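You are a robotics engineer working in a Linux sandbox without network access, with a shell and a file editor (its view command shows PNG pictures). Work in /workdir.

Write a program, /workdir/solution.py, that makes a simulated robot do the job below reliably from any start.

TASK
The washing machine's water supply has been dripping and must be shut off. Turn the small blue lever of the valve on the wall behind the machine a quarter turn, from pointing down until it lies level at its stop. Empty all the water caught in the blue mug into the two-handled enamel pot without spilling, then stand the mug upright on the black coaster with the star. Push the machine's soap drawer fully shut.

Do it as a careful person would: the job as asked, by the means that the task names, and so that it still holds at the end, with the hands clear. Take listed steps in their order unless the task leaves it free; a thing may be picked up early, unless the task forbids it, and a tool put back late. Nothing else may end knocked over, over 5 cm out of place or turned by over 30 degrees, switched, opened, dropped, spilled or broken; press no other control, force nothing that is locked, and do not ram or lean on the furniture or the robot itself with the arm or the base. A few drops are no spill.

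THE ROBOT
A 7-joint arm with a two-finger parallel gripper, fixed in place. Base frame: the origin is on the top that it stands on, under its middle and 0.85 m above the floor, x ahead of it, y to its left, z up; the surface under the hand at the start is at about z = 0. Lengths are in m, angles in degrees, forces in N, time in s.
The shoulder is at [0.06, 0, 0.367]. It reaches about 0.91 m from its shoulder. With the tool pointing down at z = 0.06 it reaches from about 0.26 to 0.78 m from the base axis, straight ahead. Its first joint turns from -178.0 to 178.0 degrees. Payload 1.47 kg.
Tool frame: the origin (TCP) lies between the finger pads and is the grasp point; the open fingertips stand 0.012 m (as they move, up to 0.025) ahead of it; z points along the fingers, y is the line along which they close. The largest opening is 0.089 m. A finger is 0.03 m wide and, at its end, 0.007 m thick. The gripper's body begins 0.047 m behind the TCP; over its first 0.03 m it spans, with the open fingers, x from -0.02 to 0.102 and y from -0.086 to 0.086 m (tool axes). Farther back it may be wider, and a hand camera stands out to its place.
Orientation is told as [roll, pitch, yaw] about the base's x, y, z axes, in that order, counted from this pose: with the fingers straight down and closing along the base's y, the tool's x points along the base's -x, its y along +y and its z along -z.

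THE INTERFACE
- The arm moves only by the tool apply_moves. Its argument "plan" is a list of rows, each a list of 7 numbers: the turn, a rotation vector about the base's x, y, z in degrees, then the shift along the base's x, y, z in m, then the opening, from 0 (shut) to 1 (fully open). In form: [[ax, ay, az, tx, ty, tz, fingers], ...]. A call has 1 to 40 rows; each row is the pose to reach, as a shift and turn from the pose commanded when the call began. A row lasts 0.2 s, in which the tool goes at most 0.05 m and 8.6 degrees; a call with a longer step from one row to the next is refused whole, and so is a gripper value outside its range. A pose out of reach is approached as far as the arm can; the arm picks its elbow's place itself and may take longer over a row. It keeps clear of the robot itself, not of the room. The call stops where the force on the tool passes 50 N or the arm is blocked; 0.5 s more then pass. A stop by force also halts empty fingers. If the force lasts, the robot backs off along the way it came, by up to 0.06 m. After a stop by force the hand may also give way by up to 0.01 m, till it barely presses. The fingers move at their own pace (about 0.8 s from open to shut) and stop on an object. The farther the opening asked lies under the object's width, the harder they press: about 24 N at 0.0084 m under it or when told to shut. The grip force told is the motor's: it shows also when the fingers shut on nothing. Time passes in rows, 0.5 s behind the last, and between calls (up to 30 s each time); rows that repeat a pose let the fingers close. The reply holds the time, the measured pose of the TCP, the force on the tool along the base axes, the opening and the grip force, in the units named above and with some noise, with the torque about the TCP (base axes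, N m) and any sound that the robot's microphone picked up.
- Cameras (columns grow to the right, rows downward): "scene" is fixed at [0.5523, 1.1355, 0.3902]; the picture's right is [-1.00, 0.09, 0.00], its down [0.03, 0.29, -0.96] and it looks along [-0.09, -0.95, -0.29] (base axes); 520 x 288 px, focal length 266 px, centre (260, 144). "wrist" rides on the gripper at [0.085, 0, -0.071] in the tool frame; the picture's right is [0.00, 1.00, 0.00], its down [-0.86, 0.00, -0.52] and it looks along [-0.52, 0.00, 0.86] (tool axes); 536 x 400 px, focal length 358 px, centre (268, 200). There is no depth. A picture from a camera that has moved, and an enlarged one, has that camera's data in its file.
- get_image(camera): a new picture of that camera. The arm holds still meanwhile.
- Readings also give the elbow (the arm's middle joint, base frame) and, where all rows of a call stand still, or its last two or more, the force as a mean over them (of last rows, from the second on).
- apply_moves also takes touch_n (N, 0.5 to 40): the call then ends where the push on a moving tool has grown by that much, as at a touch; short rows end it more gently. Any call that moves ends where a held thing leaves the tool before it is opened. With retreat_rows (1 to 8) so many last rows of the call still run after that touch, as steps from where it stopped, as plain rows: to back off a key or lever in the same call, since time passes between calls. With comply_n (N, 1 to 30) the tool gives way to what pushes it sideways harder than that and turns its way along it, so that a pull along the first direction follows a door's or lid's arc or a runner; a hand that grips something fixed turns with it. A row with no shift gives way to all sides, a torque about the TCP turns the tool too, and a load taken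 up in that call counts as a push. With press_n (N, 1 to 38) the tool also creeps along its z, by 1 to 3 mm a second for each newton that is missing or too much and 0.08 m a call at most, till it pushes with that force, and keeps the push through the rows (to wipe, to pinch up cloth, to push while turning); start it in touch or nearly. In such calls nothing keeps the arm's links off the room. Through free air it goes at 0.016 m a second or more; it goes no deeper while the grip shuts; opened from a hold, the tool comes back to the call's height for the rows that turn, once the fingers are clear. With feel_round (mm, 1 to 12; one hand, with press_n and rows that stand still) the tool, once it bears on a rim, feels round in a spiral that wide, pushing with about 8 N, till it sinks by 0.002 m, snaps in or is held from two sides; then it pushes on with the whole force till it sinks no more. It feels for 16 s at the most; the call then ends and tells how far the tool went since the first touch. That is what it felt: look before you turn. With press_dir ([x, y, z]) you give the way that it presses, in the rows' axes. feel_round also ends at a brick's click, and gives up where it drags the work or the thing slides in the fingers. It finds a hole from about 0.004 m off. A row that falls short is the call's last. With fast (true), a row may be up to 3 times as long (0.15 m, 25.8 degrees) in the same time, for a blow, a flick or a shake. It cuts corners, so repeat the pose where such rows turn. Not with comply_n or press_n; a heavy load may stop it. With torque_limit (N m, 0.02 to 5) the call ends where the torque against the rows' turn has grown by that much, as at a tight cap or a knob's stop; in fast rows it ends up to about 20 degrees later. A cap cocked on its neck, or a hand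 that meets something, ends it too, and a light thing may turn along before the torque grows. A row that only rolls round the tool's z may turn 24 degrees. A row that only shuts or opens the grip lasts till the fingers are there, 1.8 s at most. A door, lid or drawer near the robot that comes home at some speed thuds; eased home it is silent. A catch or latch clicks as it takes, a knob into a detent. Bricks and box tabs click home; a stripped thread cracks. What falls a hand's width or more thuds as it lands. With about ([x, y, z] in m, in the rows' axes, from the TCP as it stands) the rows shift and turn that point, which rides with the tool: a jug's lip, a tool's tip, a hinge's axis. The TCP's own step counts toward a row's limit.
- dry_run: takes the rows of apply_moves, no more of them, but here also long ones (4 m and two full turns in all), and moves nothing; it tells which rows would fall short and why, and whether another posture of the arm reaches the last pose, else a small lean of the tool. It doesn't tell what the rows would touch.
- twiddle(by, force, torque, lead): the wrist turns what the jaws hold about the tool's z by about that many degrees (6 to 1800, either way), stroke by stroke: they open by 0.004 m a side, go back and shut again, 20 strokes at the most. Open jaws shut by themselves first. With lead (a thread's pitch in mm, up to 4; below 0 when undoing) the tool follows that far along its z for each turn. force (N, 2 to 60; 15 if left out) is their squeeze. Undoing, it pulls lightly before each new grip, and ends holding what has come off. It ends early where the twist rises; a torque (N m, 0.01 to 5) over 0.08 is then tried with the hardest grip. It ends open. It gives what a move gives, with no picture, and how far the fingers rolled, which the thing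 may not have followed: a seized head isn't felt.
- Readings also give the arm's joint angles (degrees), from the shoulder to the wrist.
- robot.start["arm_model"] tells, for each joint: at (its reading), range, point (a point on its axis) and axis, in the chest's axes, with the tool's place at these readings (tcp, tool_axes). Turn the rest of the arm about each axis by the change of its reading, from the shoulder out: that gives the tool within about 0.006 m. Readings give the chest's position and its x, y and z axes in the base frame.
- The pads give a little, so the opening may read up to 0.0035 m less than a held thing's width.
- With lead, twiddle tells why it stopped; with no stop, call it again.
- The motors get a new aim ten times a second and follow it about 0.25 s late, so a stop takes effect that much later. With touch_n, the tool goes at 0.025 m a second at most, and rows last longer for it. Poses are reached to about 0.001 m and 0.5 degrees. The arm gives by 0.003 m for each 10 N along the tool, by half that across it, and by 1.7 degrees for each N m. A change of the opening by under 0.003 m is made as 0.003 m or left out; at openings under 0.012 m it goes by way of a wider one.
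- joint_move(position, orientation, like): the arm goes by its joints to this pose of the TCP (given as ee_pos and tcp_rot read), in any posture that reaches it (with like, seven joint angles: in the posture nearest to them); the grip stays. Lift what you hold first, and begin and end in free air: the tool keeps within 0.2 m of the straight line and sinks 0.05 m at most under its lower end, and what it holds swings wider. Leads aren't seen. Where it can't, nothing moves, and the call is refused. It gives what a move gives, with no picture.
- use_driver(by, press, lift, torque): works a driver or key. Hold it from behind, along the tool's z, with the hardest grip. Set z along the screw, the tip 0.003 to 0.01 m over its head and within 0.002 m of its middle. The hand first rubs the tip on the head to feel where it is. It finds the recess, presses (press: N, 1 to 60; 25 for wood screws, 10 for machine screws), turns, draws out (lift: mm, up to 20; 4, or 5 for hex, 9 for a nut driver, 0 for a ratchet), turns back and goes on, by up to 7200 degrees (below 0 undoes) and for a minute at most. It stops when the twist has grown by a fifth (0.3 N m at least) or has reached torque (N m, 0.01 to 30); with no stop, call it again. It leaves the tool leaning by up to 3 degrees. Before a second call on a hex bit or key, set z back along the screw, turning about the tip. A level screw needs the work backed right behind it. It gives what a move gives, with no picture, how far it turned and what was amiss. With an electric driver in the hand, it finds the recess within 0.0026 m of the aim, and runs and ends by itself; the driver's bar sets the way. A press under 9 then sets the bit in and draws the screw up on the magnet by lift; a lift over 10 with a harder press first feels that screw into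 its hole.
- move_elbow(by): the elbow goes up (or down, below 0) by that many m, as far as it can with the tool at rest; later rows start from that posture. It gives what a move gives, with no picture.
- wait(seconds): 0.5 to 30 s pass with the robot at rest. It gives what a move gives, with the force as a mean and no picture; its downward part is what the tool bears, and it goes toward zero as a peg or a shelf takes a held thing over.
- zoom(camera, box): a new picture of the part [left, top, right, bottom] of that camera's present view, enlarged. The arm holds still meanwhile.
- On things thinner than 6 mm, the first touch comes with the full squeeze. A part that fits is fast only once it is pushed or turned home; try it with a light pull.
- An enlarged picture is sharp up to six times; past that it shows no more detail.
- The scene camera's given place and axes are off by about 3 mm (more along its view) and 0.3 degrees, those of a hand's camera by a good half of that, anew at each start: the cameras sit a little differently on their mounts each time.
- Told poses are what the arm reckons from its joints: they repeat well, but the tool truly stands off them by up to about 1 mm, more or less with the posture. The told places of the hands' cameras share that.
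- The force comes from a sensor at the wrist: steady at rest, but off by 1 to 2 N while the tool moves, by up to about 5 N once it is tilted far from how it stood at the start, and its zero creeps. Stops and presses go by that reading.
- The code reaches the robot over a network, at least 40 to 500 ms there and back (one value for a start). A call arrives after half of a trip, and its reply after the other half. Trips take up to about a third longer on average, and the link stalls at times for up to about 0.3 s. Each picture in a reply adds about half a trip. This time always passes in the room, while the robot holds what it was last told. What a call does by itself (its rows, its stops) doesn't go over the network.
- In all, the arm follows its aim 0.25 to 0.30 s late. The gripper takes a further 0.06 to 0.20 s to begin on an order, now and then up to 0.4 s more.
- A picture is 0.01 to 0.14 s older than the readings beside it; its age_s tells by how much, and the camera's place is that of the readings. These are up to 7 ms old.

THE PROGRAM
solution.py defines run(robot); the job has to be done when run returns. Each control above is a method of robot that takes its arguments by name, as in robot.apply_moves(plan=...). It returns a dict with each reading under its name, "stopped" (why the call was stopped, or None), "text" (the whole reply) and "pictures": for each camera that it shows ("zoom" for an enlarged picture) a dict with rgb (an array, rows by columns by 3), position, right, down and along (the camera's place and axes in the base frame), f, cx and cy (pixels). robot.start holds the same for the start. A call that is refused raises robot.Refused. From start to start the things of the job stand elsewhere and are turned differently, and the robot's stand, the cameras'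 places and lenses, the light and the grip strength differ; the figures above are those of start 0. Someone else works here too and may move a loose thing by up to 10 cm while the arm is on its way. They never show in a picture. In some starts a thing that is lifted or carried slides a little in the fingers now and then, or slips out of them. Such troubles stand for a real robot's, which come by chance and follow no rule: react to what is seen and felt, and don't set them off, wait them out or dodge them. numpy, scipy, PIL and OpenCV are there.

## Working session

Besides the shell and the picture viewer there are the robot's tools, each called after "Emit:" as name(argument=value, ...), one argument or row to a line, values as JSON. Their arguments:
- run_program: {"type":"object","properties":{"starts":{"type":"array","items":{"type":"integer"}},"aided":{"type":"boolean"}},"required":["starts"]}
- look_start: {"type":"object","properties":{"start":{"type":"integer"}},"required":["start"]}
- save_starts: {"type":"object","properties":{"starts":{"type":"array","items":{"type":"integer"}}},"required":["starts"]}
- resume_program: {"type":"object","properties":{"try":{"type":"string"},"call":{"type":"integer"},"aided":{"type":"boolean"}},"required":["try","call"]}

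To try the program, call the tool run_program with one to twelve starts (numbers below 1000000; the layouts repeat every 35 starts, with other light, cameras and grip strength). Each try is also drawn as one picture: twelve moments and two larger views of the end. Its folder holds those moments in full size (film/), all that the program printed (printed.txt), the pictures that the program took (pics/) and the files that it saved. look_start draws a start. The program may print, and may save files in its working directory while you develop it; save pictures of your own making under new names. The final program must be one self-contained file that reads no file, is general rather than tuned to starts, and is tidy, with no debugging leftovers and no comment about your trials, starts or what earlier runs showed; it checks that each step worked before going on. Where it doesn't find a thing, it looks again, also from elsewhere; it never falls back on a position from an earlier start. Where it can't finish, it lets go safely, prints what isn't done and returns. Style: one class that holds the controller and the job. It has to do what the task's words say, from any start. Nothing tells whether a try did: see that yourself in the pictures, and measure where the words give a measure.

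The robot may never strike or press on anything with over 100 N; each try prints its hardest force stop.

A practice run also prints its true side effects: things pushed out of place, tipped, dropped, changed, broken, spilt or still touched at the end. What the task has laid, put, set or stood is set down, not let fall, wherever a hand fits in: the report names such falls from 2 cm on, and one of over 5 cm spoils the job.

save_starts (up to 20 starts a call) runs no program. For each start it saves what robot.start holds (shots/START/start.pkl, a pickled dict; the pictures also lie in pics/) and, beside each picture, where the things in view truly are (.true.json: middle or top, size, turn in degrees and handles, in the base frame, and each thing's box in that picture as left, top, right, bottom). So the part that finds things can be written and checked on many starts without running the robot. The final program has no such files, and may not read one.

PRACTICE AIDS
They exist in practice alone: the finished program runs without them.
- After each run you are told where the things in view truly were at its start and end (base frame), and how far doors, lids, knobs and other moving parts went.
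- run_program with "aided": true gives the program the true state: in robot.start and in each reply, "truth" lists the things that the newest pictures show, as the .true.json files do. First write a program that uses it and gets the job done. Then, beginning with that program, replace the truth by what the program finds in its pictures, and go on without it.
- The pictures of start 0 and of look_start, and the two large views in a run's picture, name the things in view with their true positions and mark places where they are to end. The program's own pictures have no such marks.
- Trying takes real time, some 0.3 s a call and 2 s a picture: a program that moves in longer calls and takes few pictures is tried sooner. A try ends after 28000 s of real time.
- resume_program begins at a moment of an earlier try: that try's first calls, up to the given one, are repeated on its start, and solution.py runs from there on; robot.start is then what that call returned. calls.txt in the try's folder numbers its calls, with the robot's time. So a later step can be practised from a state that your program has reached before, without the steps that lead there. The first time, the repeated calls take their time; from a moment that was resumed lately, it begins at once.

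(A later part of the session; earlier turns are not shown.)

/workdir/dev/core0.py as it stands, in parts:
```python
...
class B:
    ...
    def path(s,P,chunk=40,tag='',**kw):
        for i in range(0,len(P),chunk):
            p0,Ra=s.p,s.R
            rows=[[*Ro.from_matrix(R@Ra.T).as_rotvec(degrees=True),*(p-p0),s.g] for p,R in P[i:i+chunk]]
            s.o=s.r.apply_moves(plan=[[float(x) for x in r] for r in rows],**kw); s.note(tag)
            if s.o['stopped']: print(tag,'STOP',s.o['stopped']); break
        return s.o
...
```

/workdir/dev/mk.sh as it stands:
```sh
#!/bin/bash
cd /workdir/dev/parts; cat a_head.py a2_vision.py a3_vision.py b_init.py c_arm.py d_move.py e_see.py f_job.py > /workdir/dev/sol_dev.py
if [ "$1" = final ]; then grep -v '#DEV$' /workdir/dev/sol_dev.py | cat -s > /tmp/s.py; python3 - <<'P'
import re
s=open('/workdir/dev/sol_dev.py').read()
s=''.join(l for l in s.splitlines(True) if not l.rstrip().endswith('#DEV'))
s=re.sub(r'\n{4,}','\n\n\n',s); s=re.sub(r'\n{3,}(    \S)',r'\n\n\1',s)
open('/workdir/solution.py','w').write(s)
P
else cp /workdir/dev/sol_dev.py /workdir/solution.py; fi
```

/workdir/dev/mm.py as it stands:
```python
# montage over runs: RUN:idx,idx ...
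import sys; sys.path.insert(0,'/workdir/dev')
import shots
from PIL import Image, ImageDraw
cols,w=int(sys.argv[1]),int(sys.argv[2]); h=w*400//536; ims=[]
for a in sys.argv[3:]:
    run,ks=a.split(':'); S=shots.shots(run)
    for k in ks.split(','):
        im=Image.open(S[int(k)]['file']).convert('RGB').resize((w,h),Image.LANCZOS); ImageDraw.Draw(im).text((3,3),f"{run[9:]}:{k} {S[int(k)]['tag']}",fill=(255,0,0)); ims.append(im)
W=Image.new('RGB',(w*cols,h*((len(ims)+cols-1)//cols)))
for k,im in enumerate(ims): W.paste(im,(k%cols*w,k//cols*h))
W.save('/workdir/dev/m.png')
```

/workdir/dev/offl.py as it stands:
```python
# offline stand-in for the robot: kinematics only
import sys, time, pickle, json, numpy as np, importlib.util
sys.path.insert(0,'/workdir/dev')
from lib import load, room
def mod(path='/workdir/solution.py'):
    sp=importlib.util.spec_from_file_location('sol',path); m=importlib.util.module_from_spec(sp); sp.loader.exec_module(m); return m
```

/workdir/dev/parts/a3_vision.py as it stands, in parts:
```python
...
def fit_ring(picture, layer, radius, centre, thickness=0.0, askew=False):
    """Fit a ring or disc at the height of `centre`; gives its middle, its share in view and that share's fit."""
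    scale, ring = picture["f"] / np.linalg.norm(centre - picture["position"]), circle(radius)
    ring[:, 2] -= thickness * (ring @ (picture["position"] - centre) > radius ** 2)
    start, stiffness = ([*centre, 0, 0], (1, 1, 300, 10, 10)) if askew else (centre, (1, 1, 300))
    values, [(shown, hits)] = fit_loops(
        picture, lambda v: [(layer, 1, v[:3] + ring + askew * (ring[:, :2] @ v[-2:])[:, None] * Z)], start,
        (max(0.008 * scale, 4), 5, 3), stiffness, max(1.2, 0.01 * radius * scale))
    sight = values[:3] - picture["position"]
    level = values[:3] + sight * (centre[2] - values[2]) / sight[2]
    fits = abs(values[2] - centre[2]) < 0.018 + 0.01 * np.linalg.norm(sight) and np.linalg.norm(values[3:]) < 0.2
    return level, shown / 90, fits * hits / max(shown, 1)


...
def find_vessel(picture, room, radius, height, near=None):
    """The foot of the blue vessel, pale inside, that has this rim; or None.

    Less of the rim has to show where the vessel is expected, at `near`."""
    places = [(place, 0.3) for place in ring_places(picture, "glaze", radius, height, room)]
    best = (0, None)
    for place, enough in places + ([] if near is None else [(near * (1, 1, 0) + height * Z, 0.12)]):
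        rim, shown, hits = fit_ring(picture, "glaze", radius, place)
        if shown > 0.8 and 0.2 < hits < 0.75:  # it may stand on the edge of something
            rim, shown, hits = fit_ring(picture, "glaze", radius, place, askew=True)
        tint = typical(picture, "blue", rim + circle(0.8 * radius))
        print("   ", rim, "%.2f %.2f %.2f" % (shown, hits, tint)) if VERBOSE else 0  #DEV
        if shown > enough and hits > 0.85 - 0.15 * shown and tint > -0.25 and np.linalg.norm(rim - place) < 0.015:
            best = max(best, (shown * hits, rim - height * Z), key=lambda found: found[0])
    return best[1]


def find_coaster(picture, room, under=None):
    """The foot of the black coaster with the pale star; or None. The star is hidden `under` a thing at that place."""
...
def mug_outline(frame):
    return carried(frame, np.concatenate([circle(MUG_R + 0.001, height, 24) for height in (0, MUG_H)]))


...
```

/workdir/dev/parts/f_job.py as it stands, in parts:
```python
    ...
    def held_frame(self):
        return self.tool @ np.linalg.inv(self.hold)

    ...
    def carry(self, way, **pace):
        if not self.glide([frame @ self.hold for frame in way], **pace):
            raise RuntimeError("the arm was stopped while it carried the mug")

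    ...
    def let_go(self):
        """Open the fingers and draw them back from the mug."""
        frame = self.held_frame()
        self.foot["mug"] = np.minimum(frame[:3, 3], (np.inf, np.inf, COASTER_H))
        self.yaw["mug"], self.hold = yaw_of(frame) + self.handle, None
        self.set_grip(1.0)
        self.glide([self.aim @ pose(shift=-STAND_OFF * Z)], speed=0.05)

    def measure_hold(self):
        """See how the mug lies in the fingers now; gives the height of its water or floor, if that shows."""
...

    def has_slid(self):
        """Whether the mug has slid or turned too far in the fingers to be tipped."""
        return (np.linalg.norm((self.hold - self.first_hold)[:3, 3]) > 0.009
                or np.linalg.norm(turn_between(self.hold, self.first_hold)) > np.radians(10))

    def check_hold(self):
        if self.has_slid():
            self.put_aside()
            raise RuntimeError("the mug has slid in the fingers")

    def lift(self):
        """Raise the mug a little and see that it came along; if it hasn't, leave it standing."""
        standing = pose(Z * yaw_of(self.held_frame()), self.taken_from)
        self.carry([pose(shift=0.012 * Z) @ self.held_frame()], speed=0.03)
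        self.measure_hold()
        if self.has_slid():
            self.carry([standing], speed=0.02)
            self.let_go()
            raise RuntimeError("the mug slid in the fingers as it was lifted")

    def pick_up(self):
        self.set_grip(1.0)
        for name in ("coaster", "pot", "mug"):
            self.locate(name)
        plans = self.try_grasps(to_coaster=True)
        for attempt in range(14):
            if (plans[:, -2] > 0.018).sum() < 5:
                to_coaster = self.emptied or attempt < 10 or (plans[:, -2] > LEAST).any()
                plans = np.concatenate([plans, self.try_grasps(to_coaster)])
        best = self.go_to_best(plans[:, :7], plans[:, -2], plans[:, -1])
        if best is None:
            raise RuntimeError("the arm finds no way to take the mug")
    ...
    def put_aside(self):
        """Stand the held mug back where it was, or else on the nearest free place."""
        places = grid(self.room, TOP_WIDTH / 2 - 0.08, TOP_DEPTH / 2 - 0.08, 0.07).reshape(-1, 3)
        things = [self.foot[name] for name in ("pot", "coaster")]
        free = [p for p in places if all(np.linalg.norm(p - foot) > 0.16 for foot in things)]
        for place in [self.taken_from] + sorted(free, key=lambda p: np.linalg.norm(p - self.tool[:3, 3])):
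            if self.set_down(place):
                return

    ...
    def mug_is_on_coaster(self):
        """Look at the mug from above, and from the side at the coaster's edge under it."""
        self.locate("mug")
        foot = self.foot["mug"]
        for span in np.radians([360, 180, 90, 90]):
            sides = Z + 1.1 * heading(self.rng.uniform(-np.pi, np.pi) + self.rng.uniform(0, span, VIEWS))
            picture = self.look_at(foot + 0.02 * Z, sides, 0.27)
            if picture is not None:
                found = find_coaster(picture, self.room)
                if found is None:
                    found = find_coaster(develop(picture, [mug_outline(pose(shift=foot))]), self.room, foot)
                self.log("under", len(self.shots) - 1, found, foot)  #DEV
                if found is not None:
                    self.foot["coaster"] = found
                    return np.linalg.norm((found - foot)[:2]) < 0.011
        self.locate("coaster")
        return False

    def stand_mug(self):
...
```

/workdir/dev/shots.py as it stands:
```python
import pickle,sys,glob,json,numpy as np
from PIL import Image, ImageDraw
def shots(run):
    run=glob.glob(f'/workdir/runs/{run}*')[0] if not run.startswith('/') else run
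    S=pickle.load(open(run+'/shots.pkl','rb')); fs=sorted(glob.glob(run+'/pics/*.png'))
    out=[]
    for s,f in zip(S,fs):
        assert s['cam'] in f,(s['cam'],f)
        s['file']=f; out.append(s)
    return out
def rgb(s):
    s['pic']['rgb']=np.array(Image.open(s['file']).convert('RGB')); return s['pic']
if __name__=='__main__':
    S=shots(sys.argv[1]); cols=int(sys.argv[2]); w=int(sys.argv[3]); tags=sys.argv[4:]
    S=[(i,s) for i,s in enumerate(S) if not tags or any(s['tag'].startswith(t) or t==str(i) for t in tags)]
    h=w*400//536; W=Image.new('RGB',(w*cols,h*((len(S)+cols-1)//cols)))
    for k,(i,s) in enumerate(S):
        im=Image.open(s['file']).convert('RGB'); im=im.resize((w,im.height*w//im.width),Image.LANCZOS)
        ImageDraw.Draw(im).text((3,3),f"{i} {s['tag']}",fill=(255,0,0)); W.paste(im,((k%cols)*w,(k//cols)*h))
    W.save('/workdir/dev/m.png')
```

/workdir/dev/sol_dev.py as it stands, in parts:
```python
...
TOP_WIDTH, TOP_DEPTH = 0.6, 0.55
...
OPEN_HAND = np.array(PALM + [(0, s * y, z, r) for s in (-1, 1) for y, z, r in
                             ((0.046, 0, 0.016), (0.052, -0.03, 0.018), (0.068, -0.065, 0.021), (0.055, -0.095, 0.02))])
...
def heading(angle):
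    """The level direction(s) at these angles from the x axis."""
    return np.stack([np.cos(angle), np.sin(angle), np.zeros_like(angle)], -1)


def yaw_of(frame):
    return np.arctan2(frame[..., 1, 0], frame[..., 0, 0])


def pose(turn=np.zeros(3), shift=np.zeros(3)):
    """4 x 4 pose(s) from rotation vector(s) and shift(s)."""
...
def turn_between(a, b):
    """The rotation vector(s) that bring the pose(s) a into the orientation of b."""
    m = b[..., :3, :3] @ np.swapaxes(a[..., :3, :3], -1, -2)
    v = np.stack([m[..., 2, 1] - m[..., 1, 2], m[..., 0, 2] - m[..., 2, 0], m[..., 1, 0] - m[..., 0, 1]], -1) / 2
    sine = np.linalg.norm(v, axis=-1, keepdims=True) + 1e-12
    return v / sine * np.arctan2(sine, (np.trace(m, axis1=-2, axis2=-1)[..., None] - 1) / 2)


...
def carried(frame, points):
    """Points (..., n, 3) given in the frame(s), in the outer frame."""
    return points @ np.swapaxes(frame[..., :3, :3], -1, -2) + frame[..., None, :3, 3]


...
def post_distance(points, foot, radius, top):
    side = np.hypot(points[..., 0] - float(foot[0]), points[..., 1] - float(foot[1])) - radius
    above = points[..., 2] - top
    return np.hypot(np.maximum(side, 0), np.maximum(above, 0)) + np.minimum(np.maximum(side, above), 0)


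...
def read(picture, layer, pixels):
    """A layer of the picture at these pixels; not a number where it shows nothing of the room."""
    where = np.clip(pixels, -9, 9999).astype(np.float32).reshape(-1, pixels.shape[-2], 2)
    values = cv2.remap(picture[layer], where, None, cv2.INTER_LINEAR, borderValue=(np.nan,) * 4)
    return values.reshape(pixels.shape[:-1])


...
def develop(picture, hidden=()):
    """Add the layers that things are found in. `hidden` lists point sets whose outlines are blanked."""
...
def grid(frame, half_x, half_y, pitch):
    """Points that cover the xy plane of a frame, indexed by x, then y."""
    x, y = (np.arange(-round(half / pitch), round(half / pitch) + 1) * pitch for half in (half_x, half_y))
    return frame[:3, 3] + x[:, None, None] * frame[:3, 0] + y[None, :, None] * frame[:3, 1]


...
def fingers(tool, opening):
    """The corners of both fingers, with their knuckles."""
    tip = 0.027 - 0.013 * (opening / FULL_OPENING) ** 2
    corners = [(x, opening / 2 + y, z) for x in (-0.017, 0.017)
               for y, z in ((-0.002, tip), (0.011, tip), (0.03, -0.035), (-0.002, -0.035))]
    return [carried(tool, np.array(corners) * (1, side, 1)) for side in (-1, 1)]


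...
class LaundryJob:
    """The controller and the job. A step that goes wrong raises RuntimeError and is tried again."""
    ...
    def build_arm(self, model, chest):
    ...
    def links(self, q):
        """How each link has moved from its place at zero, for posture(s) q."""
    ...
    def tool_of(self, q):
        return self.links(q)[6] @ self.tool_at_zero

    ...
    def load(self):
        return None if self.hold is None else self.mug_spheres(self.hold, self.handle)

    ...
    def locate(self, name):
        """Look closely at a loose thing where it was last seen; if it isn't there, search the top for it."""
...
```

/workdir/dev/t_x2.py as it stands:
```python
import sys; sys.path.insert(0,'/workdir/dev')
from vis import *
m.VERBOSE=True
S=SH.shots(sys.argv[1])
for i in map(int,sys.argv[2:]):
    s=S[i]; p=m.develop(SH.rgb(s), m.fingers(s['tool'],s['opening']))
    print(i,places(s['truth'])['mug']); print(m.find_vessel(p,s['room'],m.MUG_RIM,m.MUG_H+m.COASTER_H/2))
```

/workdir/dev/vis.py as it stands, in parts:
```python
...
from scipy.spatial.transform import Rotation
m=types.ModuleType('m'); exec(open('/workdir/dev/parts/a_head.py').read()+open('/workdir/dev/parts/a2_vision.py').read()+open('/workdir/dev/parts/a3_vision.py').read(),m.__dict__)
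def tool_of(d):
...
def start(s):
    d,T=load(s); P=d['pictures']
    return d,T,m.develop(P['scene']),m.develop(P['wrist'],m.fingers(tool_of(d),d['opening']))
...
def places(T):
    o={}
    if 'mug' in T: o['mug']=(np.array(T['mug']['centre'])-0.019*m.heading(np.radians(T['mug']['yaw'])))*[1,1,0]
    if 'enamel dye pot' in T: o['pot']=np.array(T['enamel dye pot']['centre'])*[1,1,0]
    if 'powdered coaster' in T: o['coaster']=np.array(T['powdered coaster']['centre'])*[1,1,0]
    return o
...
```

```bash
cd /workdir/dev; export OMP_NUM_THREADS=1; python3 - <<'P'
s=open('parts/a3_vision.py').read()
s=s.replace("np.linalg.norm(values[3:]) < 0.2\n","np.linalg.norm(values[3:]) < 0.3\n").replace("shown > 0.8 and 0.2 < hits < 0.75:","shown > 0.9 and hits < 0.7:")
open('parts/a3_vision.py','w').write(s)
s=open('parts/f_job.py').read()
old=s[s.index("    def has_slid(self):"):s.index("    def pick_up(self):")]
new='''    def check_hold(self):
        """Stand the mug down, to be taken anew, if it has slid or turned too far in the fingers to be tipped."""
        if (np.linalg.norm((self.hold - self.first_hold)[:3, 3]) > 0.009
                or np.linalg.norm(turn_between(self.hold, self.first_hold)) > np.radians(10)):
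            self.put_aside()
            raise RuntimeError("the mug has slid in the fingers")

    def lift(self):
        """Raise the mug a little and see that it has come along."""
        self.carry([pose(shift=0.012 * Z) @ self.held_frame()], speed=0.03)
        self.measure_hold()
        self.check_hold()

'''
s=s.replace(old,new)
old=s[s.index('        """Stand the held mug back where it was'):s.index("        places = grid(self.room, TOP_WIDTH / 2 - 0.08")]
new='''        """Stand the held mug back where it was, or else on the nearest free place."""
        frame = self.held_frame()
        if np.linalg.norm(frame[:3, 3] - self.taken_from) < 0.02:
            self.carry([pose(Z * yaw_of(frame), self.taken_from)], speed=0.02)
            self.let_go()
            return
'''
s=s.replace(old,new)
s=s.replace('''        for name in ("coaster", "pot", "mug"):
            self.locate(name)''','''        for name in ("pot", "mug") if self.emptied else ("coaster", "pot", "mug"):
            self.locate(name)''')
s=s.replace('''        self.locate("coaster")
        return False
''','''        with contextlib.suppress(RuntimeError):  # the mug may be hiding it
            self.locate("coaster")
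        return False
''')
open('parts/f_job.py','w').write(s)
P
./mk.sh; python3 t_x2.py 017_start112 36 39 40 | grep -v '^    '; ls ../runs/016_start100; cat > t_mv.py <<'P'
import sys,glob; sys.path.insert(0,'/workdir/dev')
from vis import *
for run in sorted(glob.glob('/workdir/runs/01[02357]_*')):
    S=SH.shots(run); first={}; d={}
    for s in S:
        if s['hold'] is not None: break
        for n,p in places(s['truth']).items():
            first.setdefault(n,p); d[n]=max(d.get(n,0),np.linalg.norm(p-first[n]))
    if any(v>0.004 for v in d.values()): print(run,d)
P
python3 t_mv.py; (time python3 t_reg.py '01[57]_*' | sed 's/np.float64//g') 2>&1 | grep -v '^$'
```

```text
36 [0.5981 0.0591 0.    ]
[0.5942 0.0469 0.    ]
39 [0.5981 0.0591 0.    ]
[0.5938 0.0474 0.    ]
40 [0.5981 0.0591 0.    ]
[0.5939 0.0456 0.    ]
calls.txt
dev.txt
film
film.png
pics
printed.txt
shots.pkl
solution.py
pot found [116 116] false [0 0] p95 [0.0044 0.0044]
  lost []
  false []
mug found [163 167] false [1 1] p95 [0.0085 0.0102]
  lost []
  false [('015_start96', 25, (0.022))]
coaster found [123 123] false [0 0] p95 [0.005 0.005]
  lost []
  false []
real	5m9.905s
user	9m24.956s
sys	0m7.952s
```

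```bash
cd /workdir/dev; ./mk.sh; cat inject.py >> ../solution.py
```

```text
(no output)
```

Emit:
run_program(
  starts=[112,113,115,117,118,119],
  aided=true,
)

```text
start 112: the program ran to its end; ended at 476 s after 262 calls; force stops 0; side effects: none; picture: runs/018_start112/film.png
truly, at the start (base frame, m): washer stop valve lever middle [0.722, 0.098, 0.226], turned to 0.0 degrees (shut 0.0, open 90.0); mug middle [0.243, 0.194, 0.048], turned -91.0 degrees; enamel dye pot middle [0.513, 0.359, 0.05], turned -56.0 degrees; powdered coaster middle [0.617, 0.115, 0.004], turned 85.0 degrees; washing machine soap drawer middle [0.377, 0.522, -0.08], slid to 0.1 (shut 0.0, open 0.2)
truly, at the end (base frame, m): washer stop valve lever middle [0.739, 0.115, 0.25], turned to 90.0 degrees (shut 0.0, open 90.0); mug middle [0.631, 0.107, 0.056], turned -37.0 degrees; enamel dye pot middle [0.48, 0.302, 0.05], turned -56.0 degrees; powdered coaster middle [0.617, 0.115, 0.004], turned 85.0 degrees; washing machine soap drawer middle [0.447, 0.451, -0.08], slid to 0.0 (shut 0.0, open 0.2); laundry detergent middle [0.693, 0.156, 0.692], turned -135.0 degrees; washing machine cord middle [0.55, -0.134, 0.062]
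truly, parts that move: washer stop valve lever turns from 0 (shut) to 90 (open) degrees: 0 at the start, 0 to 90 on the way, 90 at the end; washing machine soap drawer slides from 0 (shut) to 200 (open) mm: 100 at the start, -0 to 100 on the way, 0 at the end; washing machine program dial turns from 0 (shut) to 315 (open) degrees: -0 at the start, -0 to -0 on the way, -0 at the end; tumble dryer water tank slides from 0 (shut) to 200 (open) mm: 0 at the start, 0 to 0 on the way, 0 at the end; washing machine power button slides from 0 (shut) to 2 (open) mm: -0 at the start, -0 to -0 on the way, -0 at the end; washing machine door turns from 0 (shut) to 130 (open) degrees: 0 at the start, 0 to 0 on the way, 0 at the end
! the arm finds no way to take the mug
! the mug has slipped out of the fingers
! the mug does not stand on the middle of the coaster
! the arm finds no way to take the mug
Done.

start 113: the program ran to its end; ended at 387 s after 223 calls; force stops 0; side effects: none; picture: runs/018_start113/film.png
truly, at the start (base frame, m): washer stop valve lever middle [0.687, 0.134, 0.226], turned to 0.0 degrees (shut 0.0, open 90.0); mug middle [0.355, 0.215, 0.048], turned -13.0 degrees; enamel dye pot middle [0.513, 0.391, 0.05], turned 37.0 degrees; powdered coaster middle [0.491, 0.101, 0.004], turned 144.0 degrees; washing machine soap drawer middle [0.341, 0.558, -0.08], slid to 0.1 (shut 0.0, open 0.2)
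truly, at the end (base frame, m): washer stop valve lever middle [0.704, 0.151, 0.25], turned to 90.0 degrees (shut 0.0, open 90.0); mug middle [0.502, 0.088, 0.056], turned -55.0 degrees; enamel dye pot middle [0.517, 0.404, 0.05], turned 28.0 degrees; powdered coaster middle [0.492, 0.101, 0.004], turned 144.0 degrees; washing machine soap drawer middle [0.412, 0.487, -0.08], slid to 0.0 (shut 0.0, open 0.2); powdered coaster middle [0.371, 0.017, 0.004], turned -45.0 degrees; laundry detergent middle [0.658, 0.191, 0.692], turned -135.0 degrees
truly, parts that move: washer stop valve lever turns from 0 (shut) to 90 (open) degrees: 0 at the start, 0 to 90 on the way, 90 at the end; washing machine soap drawer slides from 0 (shut) to 200 (open) mm: 100 at the start, -0 to 100 on the way, 0 at the end; washing machine program dial turns from 0 (shut) to 315 (open) degrees: -0 at the start, -0 to -0 on the way, -0 at the end; tumble dryer water tank slides from 0 (shut) to 200 (open) mm: 0 at the start, 0 to 0 on the way, 0 at the end; washing machine door turns from 0 (shut) to 130 (open) degrees: 0 at the start, 0 to 0 on the way, 0 at the end
! the mug or the pot was moved
! the mug has slipped out of the fingers
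! the mug does not stand on the middle of the coaster
Done.

start 115: the program ran to its end; ended at 577 s after 289 calls; force stops 0; side effects: none; picture: runs/018_start115/film.png
truly, at the start (base frame, m): washer stop valve lever middle [0.722, 0.098, 0.226], turned to 0.0 degrees (shut 0.0, open 90.0); mug middle [0.215, 0.253, 0.048], turned -15.0 degrees; enamel dye pot middle [0.392, 0.373, 0.05], turned -128.0 degrees; powdered coaster middle [0.611, 0.197, 0.004], turned -8.0 degrees; washing machine soap drawer middle [0.376, 0.522, -0.08], slid to 0.1 (shut 0.0, open 0.2)
truly, at the end (base frame, m): washer stop valve lever middle [0.739, 0.115, 0.25], turned to 90.0 degrees (shut 0.0, open 90.0); mug middle [0.6, 0.212, 0.056], turned 119.0 degrees; enamel dye pot middle [0.46, 0.401, 0.05], turned -128.0 degrees; powdered coaster middle [0.611, 0.197, 0.004], turned -8.0 degrees; washing machine soap drawer middle [0.447, 0.452, -0.08], slid to 0.0 (shut 0.0, open 0.2); washing machine plug middle [0.531, -0.149, 0.243], turned -135.0 degrees; washing machine cord middle [0.55, -0.134, 0.062]
truly, parts that move: washer stop valve lever turns from 0 (shut) to 90 (open) degrees: 0 at the start, 0 to 90 on the way, 90 at the end; washing machine soap drawer slides from 0 (shut) to 200 (open) mm: 100 at the start, -0 to 100 on the way, 0 at the end; washing machine program dial turns from 0 (shut) to 315 (open) degrees: -0 at the start, -0 to -0 on the way, -0 at the end; tumble dryer water tank slides from 0 (shut) to 200 (open) mm: 0 at the start, 0 to 0 on the way, 0 at the end; washing machine power button slides from 0 (shut) to 2 (open) mm: -0 at the start, -0 to -0 on the way, -0 at the end; washing machine start button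 slides from 0 (shut) to 2 (open) mm: -0 at the start, -0 to -0 on the way, -0 at the end; washing machine door turns from 0 (shut) to 130 (open) degrees: 0 at the start, 0 to 0 on the way, 0 at the end
! the mug or the pot was moved
! the mug has slipped out of the fingers
! the arm can't tip the mug over the pot with this hold
! the mug does not stand on the middle of the coaster
Done.

start 117: the program ran to its end; ended at 456 s after 252 calls; force stops 0; side effects: none; picture: runs/018_start117/film.png
truly, at the start (base frame, m): washer stop valve lever middle [0.68, -0.442, 0.226], turned to 0.0 degrees (shut 0.0, open 90.0); mug middle [0.348, 0.023, 0.048], turned -91.0 degrees; enamel dye pot middle [0.742, -0.11, 0.05], turned -178.0 degrees; powdered coaster middle [0.699, -0.426, 0.004], turned -9.0 degrees; washing machine soap drawer middle [0.736, 0.103, -0.08], slid to 0.1 (shut 0.0, open 0.2); washing machine plug middle [0.37, -0.481, 0.243], turned 180.0 degrees; laundry detergent middle [0.46, -0.38, 0.692], turned 180.0 degrees; small spray bottle middle [0.22, -0.38, 0.662], turned 180.0 degrees; powdered coaster middle [0.446, -0.3, 0.004], turned -90.0 degrees; washing machine cord middle [0.394, -0.484, 0.062]
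truly, at the end (base frame, m): washer stop valve lever middle [0.704, -0.442, 0.25], turned to 90.0 degrees (shut 0.0, open 90.0); mug middle [0.713, -0.435, 0.056], turned -35.0 degrees; enamel dye pot middle [0.742, -0.11, 0.05], turned -178.0 degrees; powdered coaster middle [0.699, -0.426, 0.004], turned -9.0 degrees; washing machine soap drawer middle [0.736, 0.003, -0.08], slid to 0.0 (shut 0.0, open 0.2); powdered coaster middle [0.446, -0.3, 0.004], turned -90.0 degrees; washing machine cord middle [0.394, -0.484, 0.062]; laundry detergent middle [0.7, -0.38, 0.692], turned 180.0 degrees; laundry detergent middle [0.46, -0.38, 0.692], turned 180.0 degrees
truly, parts that move: washer stop valve lever turns from 0 (shut) to 90 (open) degrees: 0 at the start, 0 to 90 on the way, 90 at the end; washing machine soap drawer slides from 0 (shut) to 200 (open) mm: 100 at the start, -0 to 100 on the way, 0 at the end; washing machine program dial turns from 0 (shut) to 315 (open) degrees: -0 at the start, -0 to -0 on the way, -0 at the end; tumble dryer water tank slides from 0 (shut) to 200 (open) mm: 0 at the start, 0 to 0 on the way, 0 at the end; washing machine power button slides from 0 (shut) to 2 (open) mm: -0 at the start, -0 to -0 on the way, -0 at the end; washing machine start button slides from 0 (shut) to 2 (open) mm: -0 at the start, -0 to -0 on the way, -0 at the end; washing machine door turns from 0 (shut) to 130 (open) degrees: 0 at the start, 0 to 0 on the way, 0 at the end
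! the mug or the pot was moved
! the mug has slipped out of the fingers
! the mug does not stand on the middle of the coaster
Done.

start 118: the program ran to its end; ended at 440 s after 242 calls; force stops 0; side effects: none; picture: runs/018_start118/film.png
truly, at the start (base frame, m): washer stop valve lever middle [0.722, 0.098, 0.226], turned to 0.0 degrees (shut 0.0, open 90.0); mug middle [0.42, 0.183, 0.048], turned 53.0 degrees; enamel dye pot middle [0.549, 0.38, 0.05], turned -45.0 degrees; powdered coaster middle [0.667, 0.17, 0.004], turned -68.0 degrees; washing machine soap drawer middle [0.376, 0.522, -0.08], slid to 0.1 (shut 0.0, open 0.2); laundry detergent middle [0.693, 0.156, 0.692], turned -135.0 degrees
truly, at the end (base frame, m): washer stop valve lever middle [0.739, 0.115, 0.25], turned to 90.0 degrees (shut 0.0, open 90.0); mug middle [0.668, 0.187, 0.056], turned 77.0 degrees; enamel dye pot middle [0.549, 0.38, 0.05], turned -45.0 degrees; powdered coaster middle [0.667, 0.17, 0.004], turned -68.0 degrees; washing machine soap drawer middle [0.447, 0.452, -0.08], slid to 0.0 (shut 0.0, open 0.2); powdered coaster middle [0.457, 0.033, 0.004], turned -45.0 degrees; washing machine cord middle [0.55, -0.134, 0.062]; laundry detergent middle [0.693, 0.156, 0.692], turned -135.0 degrees; laundry detergent middle [0.523, -0.014, 0.692], turned -135.0 degrees
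truly, parts that move: washer stop valve lever turns from 0 (shut) to 90 (open) degrees: 0 at the start, 0 to 90 on the way, 90 at the end; washing machine soap drawer slides from 0 (shut) to 200 (open) mm: 100 at the start, -0 to 100 on the way, 0 at the end; washing machine program dial turns from 0 (shut) to 315 (open) degrees: -0 at the start, -0 to -0 on the way, -0 at the end; washing machine door turns from 0 (shut) to 130 (open) degrees: 0 at the start, 0 to 0 on the way, 0 at the end
! the mug or the pot was moved
! the mug has slipped out of the fingers
! the mug has slid in the fingers
! the mug does not stand on the middle of the coaster
Done.

start 119: the program ran to its end; ended at 354 s after 169 calls; force stops 0; side effects: none; picture: runs/018_start119/film.png
truly, at the start (base frame, m): washer stop valve lever middle [0.63, -0.442, 0.226], turned to 0.0 degrees (shut 0.0, open 90.0); mug middle [0.329, -0.175, 0.048], turned 28.0 degrees; enamel dye pot middle [0.693, -0.072, 0.05], turned 112.0 degrees; powdered coaster middle [0.484, -0.315, 0.004], turned 171.0 degrees; washing machine soap drawer middle [0.686, 0.103, -0.08], slid to 0.1 (shut 0.0, open 0.2); washing machine plug middle [0.32, -0.481, 0.243], turned 180.0 degrees; small spray bottle middle [0.17, -0.38, 0.662], turned 180.0 degrees; laundry detergent middle [0.41, -0.38, 0.692], turned 180.0 degrees; powdered coaster middle [0.336, -0.3, 0.004], turned -90.0 degrees; washing machine cord middle [0.344, -0.484, 0.062]; tumble dryer plug middle [-0.03, -0.481, 0.243], turned 180.0 degrees
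truly, at the end (base frame, m): washer stop valve lever middle [0.654, -0.442, 0.25], turned to 90.0 degrees (shut 0.0, open 90.0); mug middle [0.486, -0.298, 0.056], turned 83.0 degrees; enamel dye pot middle [0.693, -0.072, 0.05], turned 112.0 degrees; powdered coaster middle [0.484, -0.315, 0.004], turned 171.0 degrees; washing machine soap drawer middle [0.686, 0.003, -0.08], slid to 0.0 (shut 0.0, open 0.2); washing machine plug middle [0.32, -0.481, 0.243], turned 180.0 degrees; washing machine cord middle [0.344, -0.484, 0.062]; laundry detergent middle [0.65, -0.38, 0.692], turned 180.0 degrees; powdered coaster middle [0.336, -0.3, 0.004], turned -90.0 degrees; laundry detergent middle [0.41, -0.38, 0.692], turned 180.0 degrees
truly, parts that move: washer stop valve lever turns from 0 (shut) to 90 (open) degrees: 0 at the start, 0 to 90 on the way, 90 at the end; washing machine soap drawer slides from 0 (shut) to 200 (open) mm: 100 at the start, -0 to 100 on the way, 0 at the end; washing machine program dial turns from 0 (shut) to 315 (open) degrees: -0 at the start, -0 to -0 on the way, -0 at the end; tumble dryer water tank slides from 0 (shut) to 200 (open) mm: 0 at the start, 0 to 0 on the way, 0 at the end; washing machine door turns from 0 (shut) to 130 (open) degrees: 0 at the start, 0 to 0 on the way, 0 at the end
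! the mug or the pot was moved
! the mug has slipped out of the fingers
! the arm was stopped while it carried the mug
Done.
```

```bash
cd /workdir/dev; export OMP_NUM_THREADS=1; cat > t_mv.py <<'P'
import sys,glob; sys.path.insert(0,'/workdir/dev')
from vis import *
for run in sorted(glob.glob('/workdir/runs/'+sys.argv[1])):
    S=SH.shots(run); last={}
    for i,s in enumerate(S):
        for n,p in places(s['truth']).items():
            if n!='mug' and n in last and np.linalg.norm(p-last[n])>0.003: print(run[14:],i,s['tag'],n,last[n],p,'hold',s['hold'] is not None, 'tool',s['tool'][:3,3])
            last[n]=p
P
python3 t_mv.py '018_*'; for r in 112 113 115; do echo == $r; grep -E 'INJECT|MOVED|TROUBLE|STOP|heard|pour plan|pitch' ../runs/018_start$r/dev.txt | cut -c1-110; done; echo; grep -B8 -A6 'STOP' ../runs/018_start119/dev.txt | cut -c1-160 | tail -32
```

```text
018_start112 18 look_at/picture pot [0.513 0.359 0.   ] [0.48  0.302 0.   ] hold False tool [0.5956 0.1569 0.1443]
018_start113 57 look_at/picture pot [0.513 0.391 0.   ] [0.517 0.404 0.   ] hold False tool [0.5783 0.2133 0.2493]
018_start115 29 pick_up/picture pot [0.392 0.373 0.   ] [0.46  0.401 0.   ] hold False tool [0.245  0.2392 0.1386]
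== 112
   63 INJECT mug
   63 TROUBLE RuntimeError('the arm finds no way to take the mug')
   78 MOVED mug [0.1809 0.177  0.    ] [0.2419 0.2114 0.    ]
   91 pitch 52.0 handle 11.0
   99 INJECT slip
  112 TROUBLE RuntimeError('the mug has slipped out of the fingers')
  123 MOVED pot [0.5116 0.3588 0.    ] [0.478  0.3025 0.    ]
  133 pitch 54.0 handle 6.0
  143 INJECT pot
  143 pour plan 0.022 [1.   0.   0.96 0.57 1.   0.54 0.39 0.17]
  165 MOVED pot [0.4385 0.3714 0.    ] [0.477  0.3024 0.    ]
  171 pour plan 0.022 [0.9  0.14 1.   0.54 1.   0.36 0.3  0.13]
  223 INJECT coaster
  271 MOVED coaster [0.6018 0.0631 0.    ] [0.6168 0.1152 0.    ]
  271 MOVED mug [0.6017 0.0637 0.008 ] [0.5946 0.0448 0.    ]
  289 TROUBLE RuntimeError('the mug does not stand on the middle of the coaster')
  314 pitch 56.0 handle 44.0
  426 ['heard: click']
  459 TROUBLE RuntimeError('the arm finds no way to take the mug')
== 113
   58 INJECT mug
   64 pitch 38.0 handle 16.0
   64 MOVED mug [0.2787 0.2546 0.    ] [0.3393 0.2199 0.    ]
   64 TROUBLE RuntimeError('the mug or the pot was moved')
   86 pitch 45.0 handle 30.0
   94 INJECT slip
  107 TROUBLE RuntimeError('the mug has slipped out of the fingers')
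  118 pitch 38.0 handle 32.0
  127 INJECT pot
  127 pour plan 0.022 [0.99 0.2  0.6  0.41 0.88 0.12 0.59 0.3 ]
  133 MOVED pot [0.4586 0.4491 0.    ] [0.5152 0.3921 0.    ]
  136 pour plan 0.022 [1.   0.23 0.38 0.32 1.   0.06 0.65 0.01]
  179 INJECT coaster
  215 MOVED coaster [0.4934 0.0713 0.    ] [0.493  0.1007 0.    ]
  218 TROUBLE RuntimeError('the mug does not stand on the middle of the coaster')
  238 pitch 28.0 handle 5.0
  332 ['heard: click']
== 115
   67 INJECT mug
  104 pitch 58.0 handle 168.0
  104 MOVED mug [0.1777 0.1879 0.    ] [0.1968 0.258  0.    ]
  104 TROUBLE RuntimeError('the mug or the pot was moved')
  135 pitch 53.0 handle -172.0
  143 INJECT slip
  158 TROUBLE RuntimeError('the mug has slipped out of the fingers')
  173 pitch 61.0 handle -174.0
  183 INJECT pot
  192 TROUBLE RuntimeError("the arm can't tip the mug over the pot with this hold")
  205 MOVED pot [0.3242 0.3316 0.    ] [0.3929 0.3706 0.    ]
  224 pitch 53.0 handle -176.0
  235 pour plan 0.022 [0.19 0.87 1.   0.02 0.18 0.61 0.01 0.17]
  267 MOVED pot [0.3929 0.3706 0.    ] [0.4579 0.3995 0.    ]
  274 MOVED coaster [0.6116 0.1946 0.    ] [0.488  0.5144 0.    ]
  274 pour plan 0.022 [0.77 0.06 0.65 0.11 0.96 0.11 0.4  0.15]
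  280 MOVED coaster [0.488  0.5144 0.    ] [0.3891 0.2972 0.    ]
  344 MOVED coaster [0.3891 0.2972 0.    ] [0.6084 0.1954 0.    ]
  350 INJECT coaster
  408 MOVED coaster [0.6534 0.1175 0.    ] [0.6092 0.1959 0.    ]
  412 TROUBLE RuntimeError('the mug does not stand on the middle of the coaster')
  428 pitch 54.0 handle 178.0
  523 ['heard: click']

  206 notice 33 None coaster [ 0.4853 -0.3169  0.    ] None
  206 INJECT coaster
  206 carry 0 -0.003
  206 carry 1 0.0083
  206 carry 0 -0.0145
  206 carry 0 -0.0004
  206 carry 0 -0.006
  218 hold 34 [-0.0005 -0.0009 -0.0004] [-0.1  0.3  0. ] 0.0072 0.0772
  220 STOP stopped in row 7: the arm was blocked (forearm on something outside); the commanded pose is now the measured one [-1.0, 1.1, -3.8] 0.0772
  220 TROUBLE RuntimeError('the arm was stopped while it carried the mug')
  220 carry 0 -0.0124
  220 carry 1 0.0082
  220 carry 0 -0.0124
  220 carry 1 0.0085
  220 carry 0 -0.0007
```

```bash
cd /workdir/dev; export OMP_NUM_THREADS=1; echo 113; sed -n '/click/,$p' ../runs/018_start113/dev.txt | grep -vE 'push|lag' | cut -c1-150; echo 112; sed -n '/click/,$p' ../runs/018_start112/dev.txt | grep -E 'under|notice|TROUBLE' | cut -c1-150; echo 115; grep -A1 'MOVED coaster' ../runs/018_start115/dev.txt | grep notice | cut -c1-130; echo 119; grep -A22 'STOP' ../runs/018_start119/dev.txt | grep -v carry | cut -c1-130 | head -8; grep -n -i -B3 -A1 'blocked' ../runs/018_start119/calls.txt | cut -c1-260; tail -12 ../runs/018_start113/calls.txt | cut -c1-220
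```

```text
113
  332 ['heard: click']
  352 at margin 0.040 of 284 [ 54.  21.  19. 116. -47.  26.  56.]
  352 drawer 54 None
  359 hop off None [ 38.  -1.  21. 136. -52.  39. 107.] [ 26.  -1.  33. 136. -52.  39. 107.]
  361 at margin 0.040 of 48 [ 14.  -5.  24. 146. -56.  47. 121.]
  361 notice 55 mug mug [0.4932 0.1044 0.008 ] -54
  365 hop off None [ 19.  -2.  31. 136. -90.  40. 142.] [ 28.  -2.  22. 136. -90.  40. 142.]
  375 at margin 0.030 of 54 [ 42.  41.  25. 136. -86.  92. 153.]
  375 under 56 [0.4937 0.1018 0.    ] [0.4932 0.1044 0.008 ]
  386 at margin 0.040 of 150 [  48.   36.   -2.  124. -111.   92.  156.]
  386 lever 57 (array([0.6844, 0.1382, 0.2508]), np.float64(89.8))
112
  450 notice 58 mug pot [0.4795 0.3013 0.    ] -56 mug [0.6155 0.1178 0.008 ] -38
  454 under 59 [0.4271 0.1792 0.    ] [0.6155 0.1178 0.008 ]
  456 notice 60 pot pot [0.4786 0.3017 0.    ] -58
  459 notice 61 mug pot [0.4798 0.3017 0.    ] -58 mug [0.6154 0.115  0.    ] -38
  459 TROUBLE RuntimeError('the arm finds no way to take the mug')
  468 notice 62 mug mug [0.6161 0.1168 0.    ] -38
  471 under 63 [0.6154 0.1128 0.    ] [0.6161 0.1168 0.    ]
115
  274 notice 38 None coaster [0.488  0.5144 0.    ] None pot [0.4585 0.3995 0.    ] -128
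  280 notice 40 None coaster [0.3891 0.2972 0.    ] None pot [0.4576 0.3998 0.    ] -128
  344 notice 48 None coaster [0.6084 0.1954 0.    ] None
  408 notice 52 mug coaster [0.6092 0.1959 0.    ] None mug [0.6533 0.1177 0.    ] 104
119
  220 STOP stopped in row 7: the arm was blocked (forearm on something outside); the commanded pose is now the measured one [-1.0,
  220 TROUBLE RuntimeError('the arm was stopped while it carried the mug')
  227 MOVED coaster [ 0.4203 -0.3795  0.    ] [ 0.4856 -0.3169  0.    ]
  227 notice 35 None coaster [ 0.4856 -0.3169  0.    ] None
  233 notice 36 None coaster [ 0.4838 -0.3173  0.    ] None
  242 hold 37 [-0.0008  0.0001 -0.0052] [-0.1 -2.9 -0. ] 0.0072 0.0776
  245 hold 38 [-0.0001  0.0001 -0.    ] [-0.   0.1  0. ] 0.0072 0.0776
  252 down 0.0040 -0.2
212 371.8 s joint_move
213 373.7 s joint_move
214 374.9 s joint_move
215 375.1 s get_image
216 377.6 s joint_move
217 379.4 s joint_move
218 380.6 s joint_move
219 382.4 s joint_move
220 384.1 s joint_move
221 385.2 s joint_move
222 386.4 s joint_move
223 386.6 s get_image
```

```bash
cd /workdir/dev; export OMP_NUM_THREADS=1; python3 mm.py 4 320 018_start112:59 018_start115:38,40 018_start119:34 018_start113:55,56,57; cp m.png m1.png; ls ../runs/018_start113/film ../runs/018_start119/film | tr '\n' ' '; cat > t_x4.py <<'P'
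import sys; sys.path.insert(0,'/workdir/dev')
from vis import *
m.VERBOSE=True
for a in sys.argv[1:]:
    run,i=a.split(':'); s=SH.shots(run)[int(i)]; hid=m.fingers(s['tool'],s['opening'])
    if s['hold'] is not None: hid.append(m.mug_outline(s['tool']@np.linalg.inv(s['hold'])))
    print(a); print(m.find_coaster(m.develop(SH.rgb(s),hid),s['room']))
P
python3 t_x4.py 018_start112:59 018_start115:38 018_start115:40 018_start115:48
```

```text
../runs/018_start113/film: 00_0s.png 01_19s.png 02_48s.png 03_64s.png 04_82s.png 05_113s.png 06_140s.png 07_186s.png 08_220s.png 09_264s.png 10_332s.png 11_387s.png  ../runs/018_start119/film: 00_0s.png 01_20s.png 02_39s.png 03_65s.png 04_84s.png 05_107s.png 06_138s.png 07_169s.png 08_206s.png 09_262s.png 10_307s.png 11_354s.png 018_start112:59
    [0.6153 0.1127 0.008 ] 1.00 0.64 0.71 0.05
    [ 0.3547 -0.0169  0.008 ] 1.00 0.99 0.13 0.02
    [0.4361 0.1661 0.008 ] 0.73 0.44 1.12 1.13
    [ 0.5276 -0.0093  0.008 ] 1.00 0.37 0.30 -0.14
    [0.4271 0.1792 0.008 ] 0.52 0.60 1.44 1.46
[0.4271 0.1792 0.    ]
018_start115:38
    [0.488  0.5144 0.008 ] 0.51 0.57 0.41 0.87
    [0.549 0.465 0.008] 1.00 0.00 0.13 -0.14
    [0.6143 0.4198 0.008 ] 0.64 0.31 0.32 0.73
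    [0.5595 0.4873 0.008 ] 1.00 0.23 0.22 -0.46
    [0.4054 0.4063 0.008 ] 0.89 0.20 0.35 -0.02
[0.488  0.5144 0.    ]
018_start115:40
    [0.3891 0.2972 0.008 ] 0.77 0.51 0.64 0.52
    [0.6097 0.1945 0.008 ] 0.24 1.00 0.99 nan
    [0.4347 0.2257 0.008 ] 0.82 0.23 -0.12 0.05
    [0.466  0.3145 0.008 ] 0.79 0.15 0.15 0.04
    [0.3695 0.2693 0.008 ] 1.00 0.00 0.02 -0.16
[0.3891 0.2972 0.    ]
018_start115:48
    [0.6084 0.1954 0.008 ] 1.00 1.00 1.03 0.66
    [ 0.3388 -0.0016  0.008 ] 1.00 0.86 0.25 0.01
    [0.5495 0.4292 0.008 ] 0.17 0.73 0.22 nan
    [0.6376 0.3994 0.008 ] 0.62 0.18 0.09 0.17
    [0.6379 0.3988 0.008 ] 0.59 0.19 0.09 0.17
[0.6084 0.1954 0.    ]
```

View /workdir/dev/m1.png

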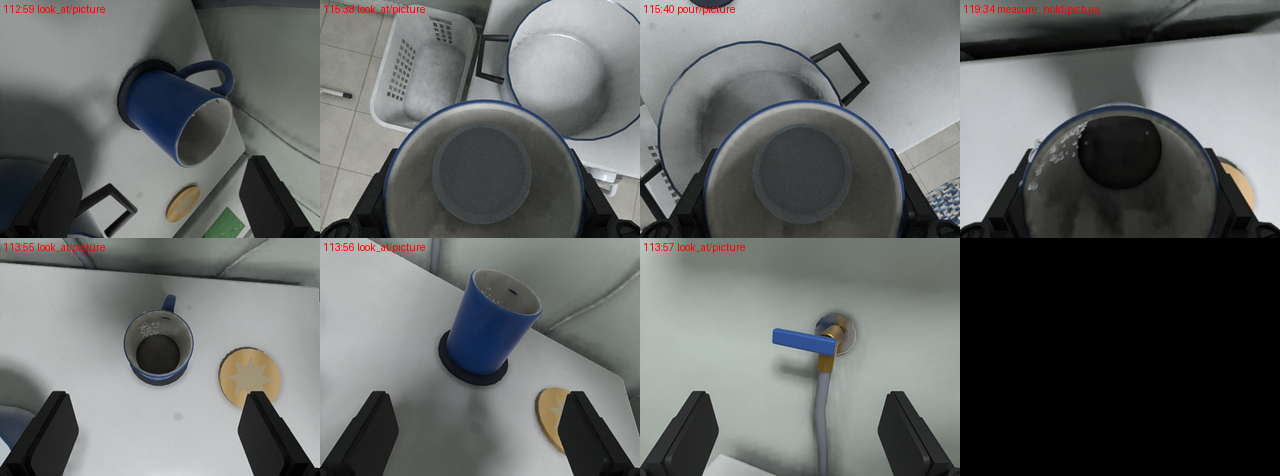

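```bash
cd /workdir/dev; export OMP_NUM_THREADS=1; sed -n 1,40p fake.py | cut -c1-170; ls ../shots | tr '\n' ' '; cat ../runs/018_start119/calls.txt | sed -n '/21[0-9]\.[0-9] s/p;/22[0-2]\.[0-9] s/p'; grep -E ' at ' ../runs/018_start119/dev.txt | awk '$1>190 && $1<235'
```

```text
# kinematic stand-in for the robot and its eyes, to try the planning offline
from offl import *
import os, re, traceback
from scipy.spatial.transform import Rotation
class Fake:
    class Refused(Exception): pass
    def __init__(s,m,st,jig=0):
        d,T=load(st%40); s.m=m; s.T=T; s.start=d; s.state={k:v for k,v in d.items() if k!='pictures'}
        s.q=np.radians(d['joint angles']); o,R=room(T); s.room=m.aimed(o-0.13*R[:,0]+0.252*R[:,1],m.Z,R[:,0])
        s.yaw={'mug':np.radians(T['mug']['yaw']),'pot':np.radians(T['enamel dye pot']['yaw'])}
        s.foot={'mug':(np.array(T['mug']['centre'])-0.019*m.heading(s.yaw['mug']))*[1,1,0],'pot':np.array(T['enamel dye pot']['centre'])*[1,1,0]}
        if 'powdered coaster' in T: s.foot['coaster']=np.array(T['powdered coaster']['centre'])*[1,1,0]
        rng=np.random.default_rng(st); rad={'mug':0.06,'pot':0.125,'coaster':0.05}
        if jig:
            for _ in range(1000):
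                n=rng.choice(list(s.foot)); p=s.foot[n]+rng.uniform(0.05,0.1)*m.heading(np.array(rng.uniform(0,7))); r=(p-s.room[:3,3])@s.room[:3,:3]
                if abs(r[0])<0.3-rad[n]*0.8 and abs(r[1])<0.275-rad[n]*0.8 and all(np.linalg.norm(p-f)>rad[n]+rad[k] for k,f in s.foot.items() if k!=n) and m.box_distance
        s.pivot=np.array(T['washer stop valve lever']['pivot'])+0.006*R[:,1]; s.lever=0; s.open=0.089; s.hold=None; s.drawer=True; s.calls=0; s.pics=0; s.jh=0
    def tool(s): return s.j.tool_of(s.q)
    def reply(s):
        t=s.tool(); s.calls+=1; f=np.zeros(3)
        if s.hold is not None:
            F=(t@np.linalg.inv(s.hold))[:3,3]; f[2]=3000*max(0,0.008*(np.linalg.norm((F-s.foot['coaster'])[:2])<0.05)-F[2])
        r=(t[:3,3]-s.room[:3,3])@s.room[:3,:3]
        if s.open<0.01 and r[2]<0 and r[1]<0.285: f=s.room[:3,1]*40; s.drawer=False
        if s.open<0.01 and np.linalg.norm(t[:3,3]-s.pivot)<0.07 and t[2,3]>s.pivot[2]-0.022: s.lever=np.pi/2; f[2]=45
        return dict(s.state,**{'joint angles':np.degrees(s.q).tolist(),'ee_pos':t[:3,3].tolist(),'tcp_rot':Rotation.from_matrix(t[:3,:3]@s.m.TOOL_AT_REST).as_euler('xyz',
    def apply_moves(s,plan,**k):
        m=s.m; t=s.tool(); last=np.zeros(6); assert len(plan)<=40
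        for r in plan:
            r=np.array(r); assert np.linalg.norm(r[3:6]-last[3:])<0.05 and np.linalg.norm(r[:3]-last[:3])<8.6; last=r[:6]
            g=m.pose(np.radians(r[:3]))@t; g[:3,3]=t[:3,3]+r[3:6]; s.q,e=s.j.solve(s.q,g,4)
        s.open=0.078 if r[6]==0.7 else r[6]*0.089
        if r[6]==0.7 and s.hold is None:
            s.hold=np.linalg.inv(m.pose(m.Z*s.yaw['mug'],s.foot['mug']))@s.tool()
        if r[6]==1 and s.hold is not None:
            F=s.tool()@np.linalg.inv(s.hold); s.foot['mug']=F[:3,3]+0.001*m.Z; s.yaw['mug']=m.yaw_of(F); s.hold=None
        return s.reply()
    def joint_move(s,position,orientation,like): s.q=np.radians(like); s.jh+=s.hold is not None; return s.reply()
    def wait(s,seconds): return s.reply()
0 1 10 11 12 13 14 15 16 17 18 19 2 20 21 22 23 24 25 26 27 28 29 3 30 31 32 33 34 35 36 37 38 39 4 5 6 7 8 9 94 215.7 s apply_moves
95 217.5 s apply_moves
96 217.8 s get_image
97 220.3 s apply_moves
```

```bash
cd /workdir/dev; export OMP_NUM_THREADS=1; cp ../solution.py /tmp/keep.py; sed -n '/^20[5-9]/p;/^21[0-2]/p' ../runs/018_start113/calls.txt | tr '\n' ';'; cat > ../solution.py <<'P'
def run(robot):
    print(robot.start["joint angles"], robot.start["ee_pos"], robot.start["elbow"])
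    r = robot.zoom(camera="scene", box=[150, 40, 410, 184])
    print([(t["centre"], t["yaw"]) for t in r.get("truth", []) if "pot" in t["name"]])
P
cat > t_c.py <<'P'
import sys; sys.path.insert(0,'/workdir/dev')
import sol_dev as m, shots as SH, numpy as np, types
from lib import load
np.set_printoptions(precision=3,suppress=True,linewidth=200)
def job(run,i):
    st=int(run.split('start')[1]); d,T=load(st%35); j=m.LaundryJob.__new__(m.LaundryJob); j.rng=np.random.default_rng(0)
    j.build_arm(d['arm_model'],np.array(d['chest position'])); s=SH.shots(run)[i]; j.room=s['room']; j.foot=s['foot']; return j,s
def spheres(j,q):
    fr=j.links(q); tool=fr[6]@j.tool_at_zero
    return [(f'L{k}',m.carried(f,s[:,:3]),s[:,3]) for k,(f,s) in enumerate(zip(fr,j.arm_spheres))]+[('hand',m.carried(tool,m.OPEN_HAND[:,:3]),m.OPEN_HAND[:,3])]
if __name__=='__main__':
    j,s=job('018_start113',56); pot=np.array([0.513,0.391,0]); ear=pot+0.12*m.heading(np.radians(37-180))
    Q=np.radians([[19,-2,31,136,-90,40,142],[42,41,25,136,-86,92,153],[48,36,-2,124,-111,92,156]])
    print(j.tool_of(Q[1])[:3,3],s['tool'][:3,3])
    for a,b in zip(Q,Q[1:]):
        for t in np.linspace(0,1,5):
            q=a+(b-a)*t; print(t,[(n,round(float((m.post_distance(c,ear,0.03,0.093)-r).min()),3)) for n,c,r in spheres(j,q)[4:]])
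P
python3 t_c.py
```

```text
205 361.4 s joint_move;206 361.6 s get_image;207 364.6 s joint_move;208 365.8 s joint_move;209 368.1 s joint_move;210 369.5 s joint_move;211 370.5 s joint_move;212 371.8 s joint_move;[0.375 0.197 0.102] [0.373 0.197 0.1  ]
0.0 [('L4', 0.392), ('L5', 0.266), ('hand', 0.193)]
0.25 [('L4', 0.328), ('L5', 0.2), ('hand', 0.128)]
0.5 [('L4', 0.266), ('L5', 0.141), ('hand', 0.066)]
0.75 [('L4', 0.214), ('L5', 0.106), ('hand', 0.015)]
1.0 [('L4', 0.185), ('L5', 0.111), ('hand', 0.022)]
0.0 [('L4', 0.185), ('L5', 0.111), ('hand', 0.022)]
0.25 [('L4', 0.164), ('L5', 0.07), ('hand', 0.003)]
0.5 [('L4', 0.153), ('L5', 0.047), ('hand', 0.029)]
0.75 [('L4', 0.151), ('L5', 0.055), ('hand', 0.049)]
1.0 [('L4', 0.162), ('L5', 0.074), ('hand', 0.096)]
```

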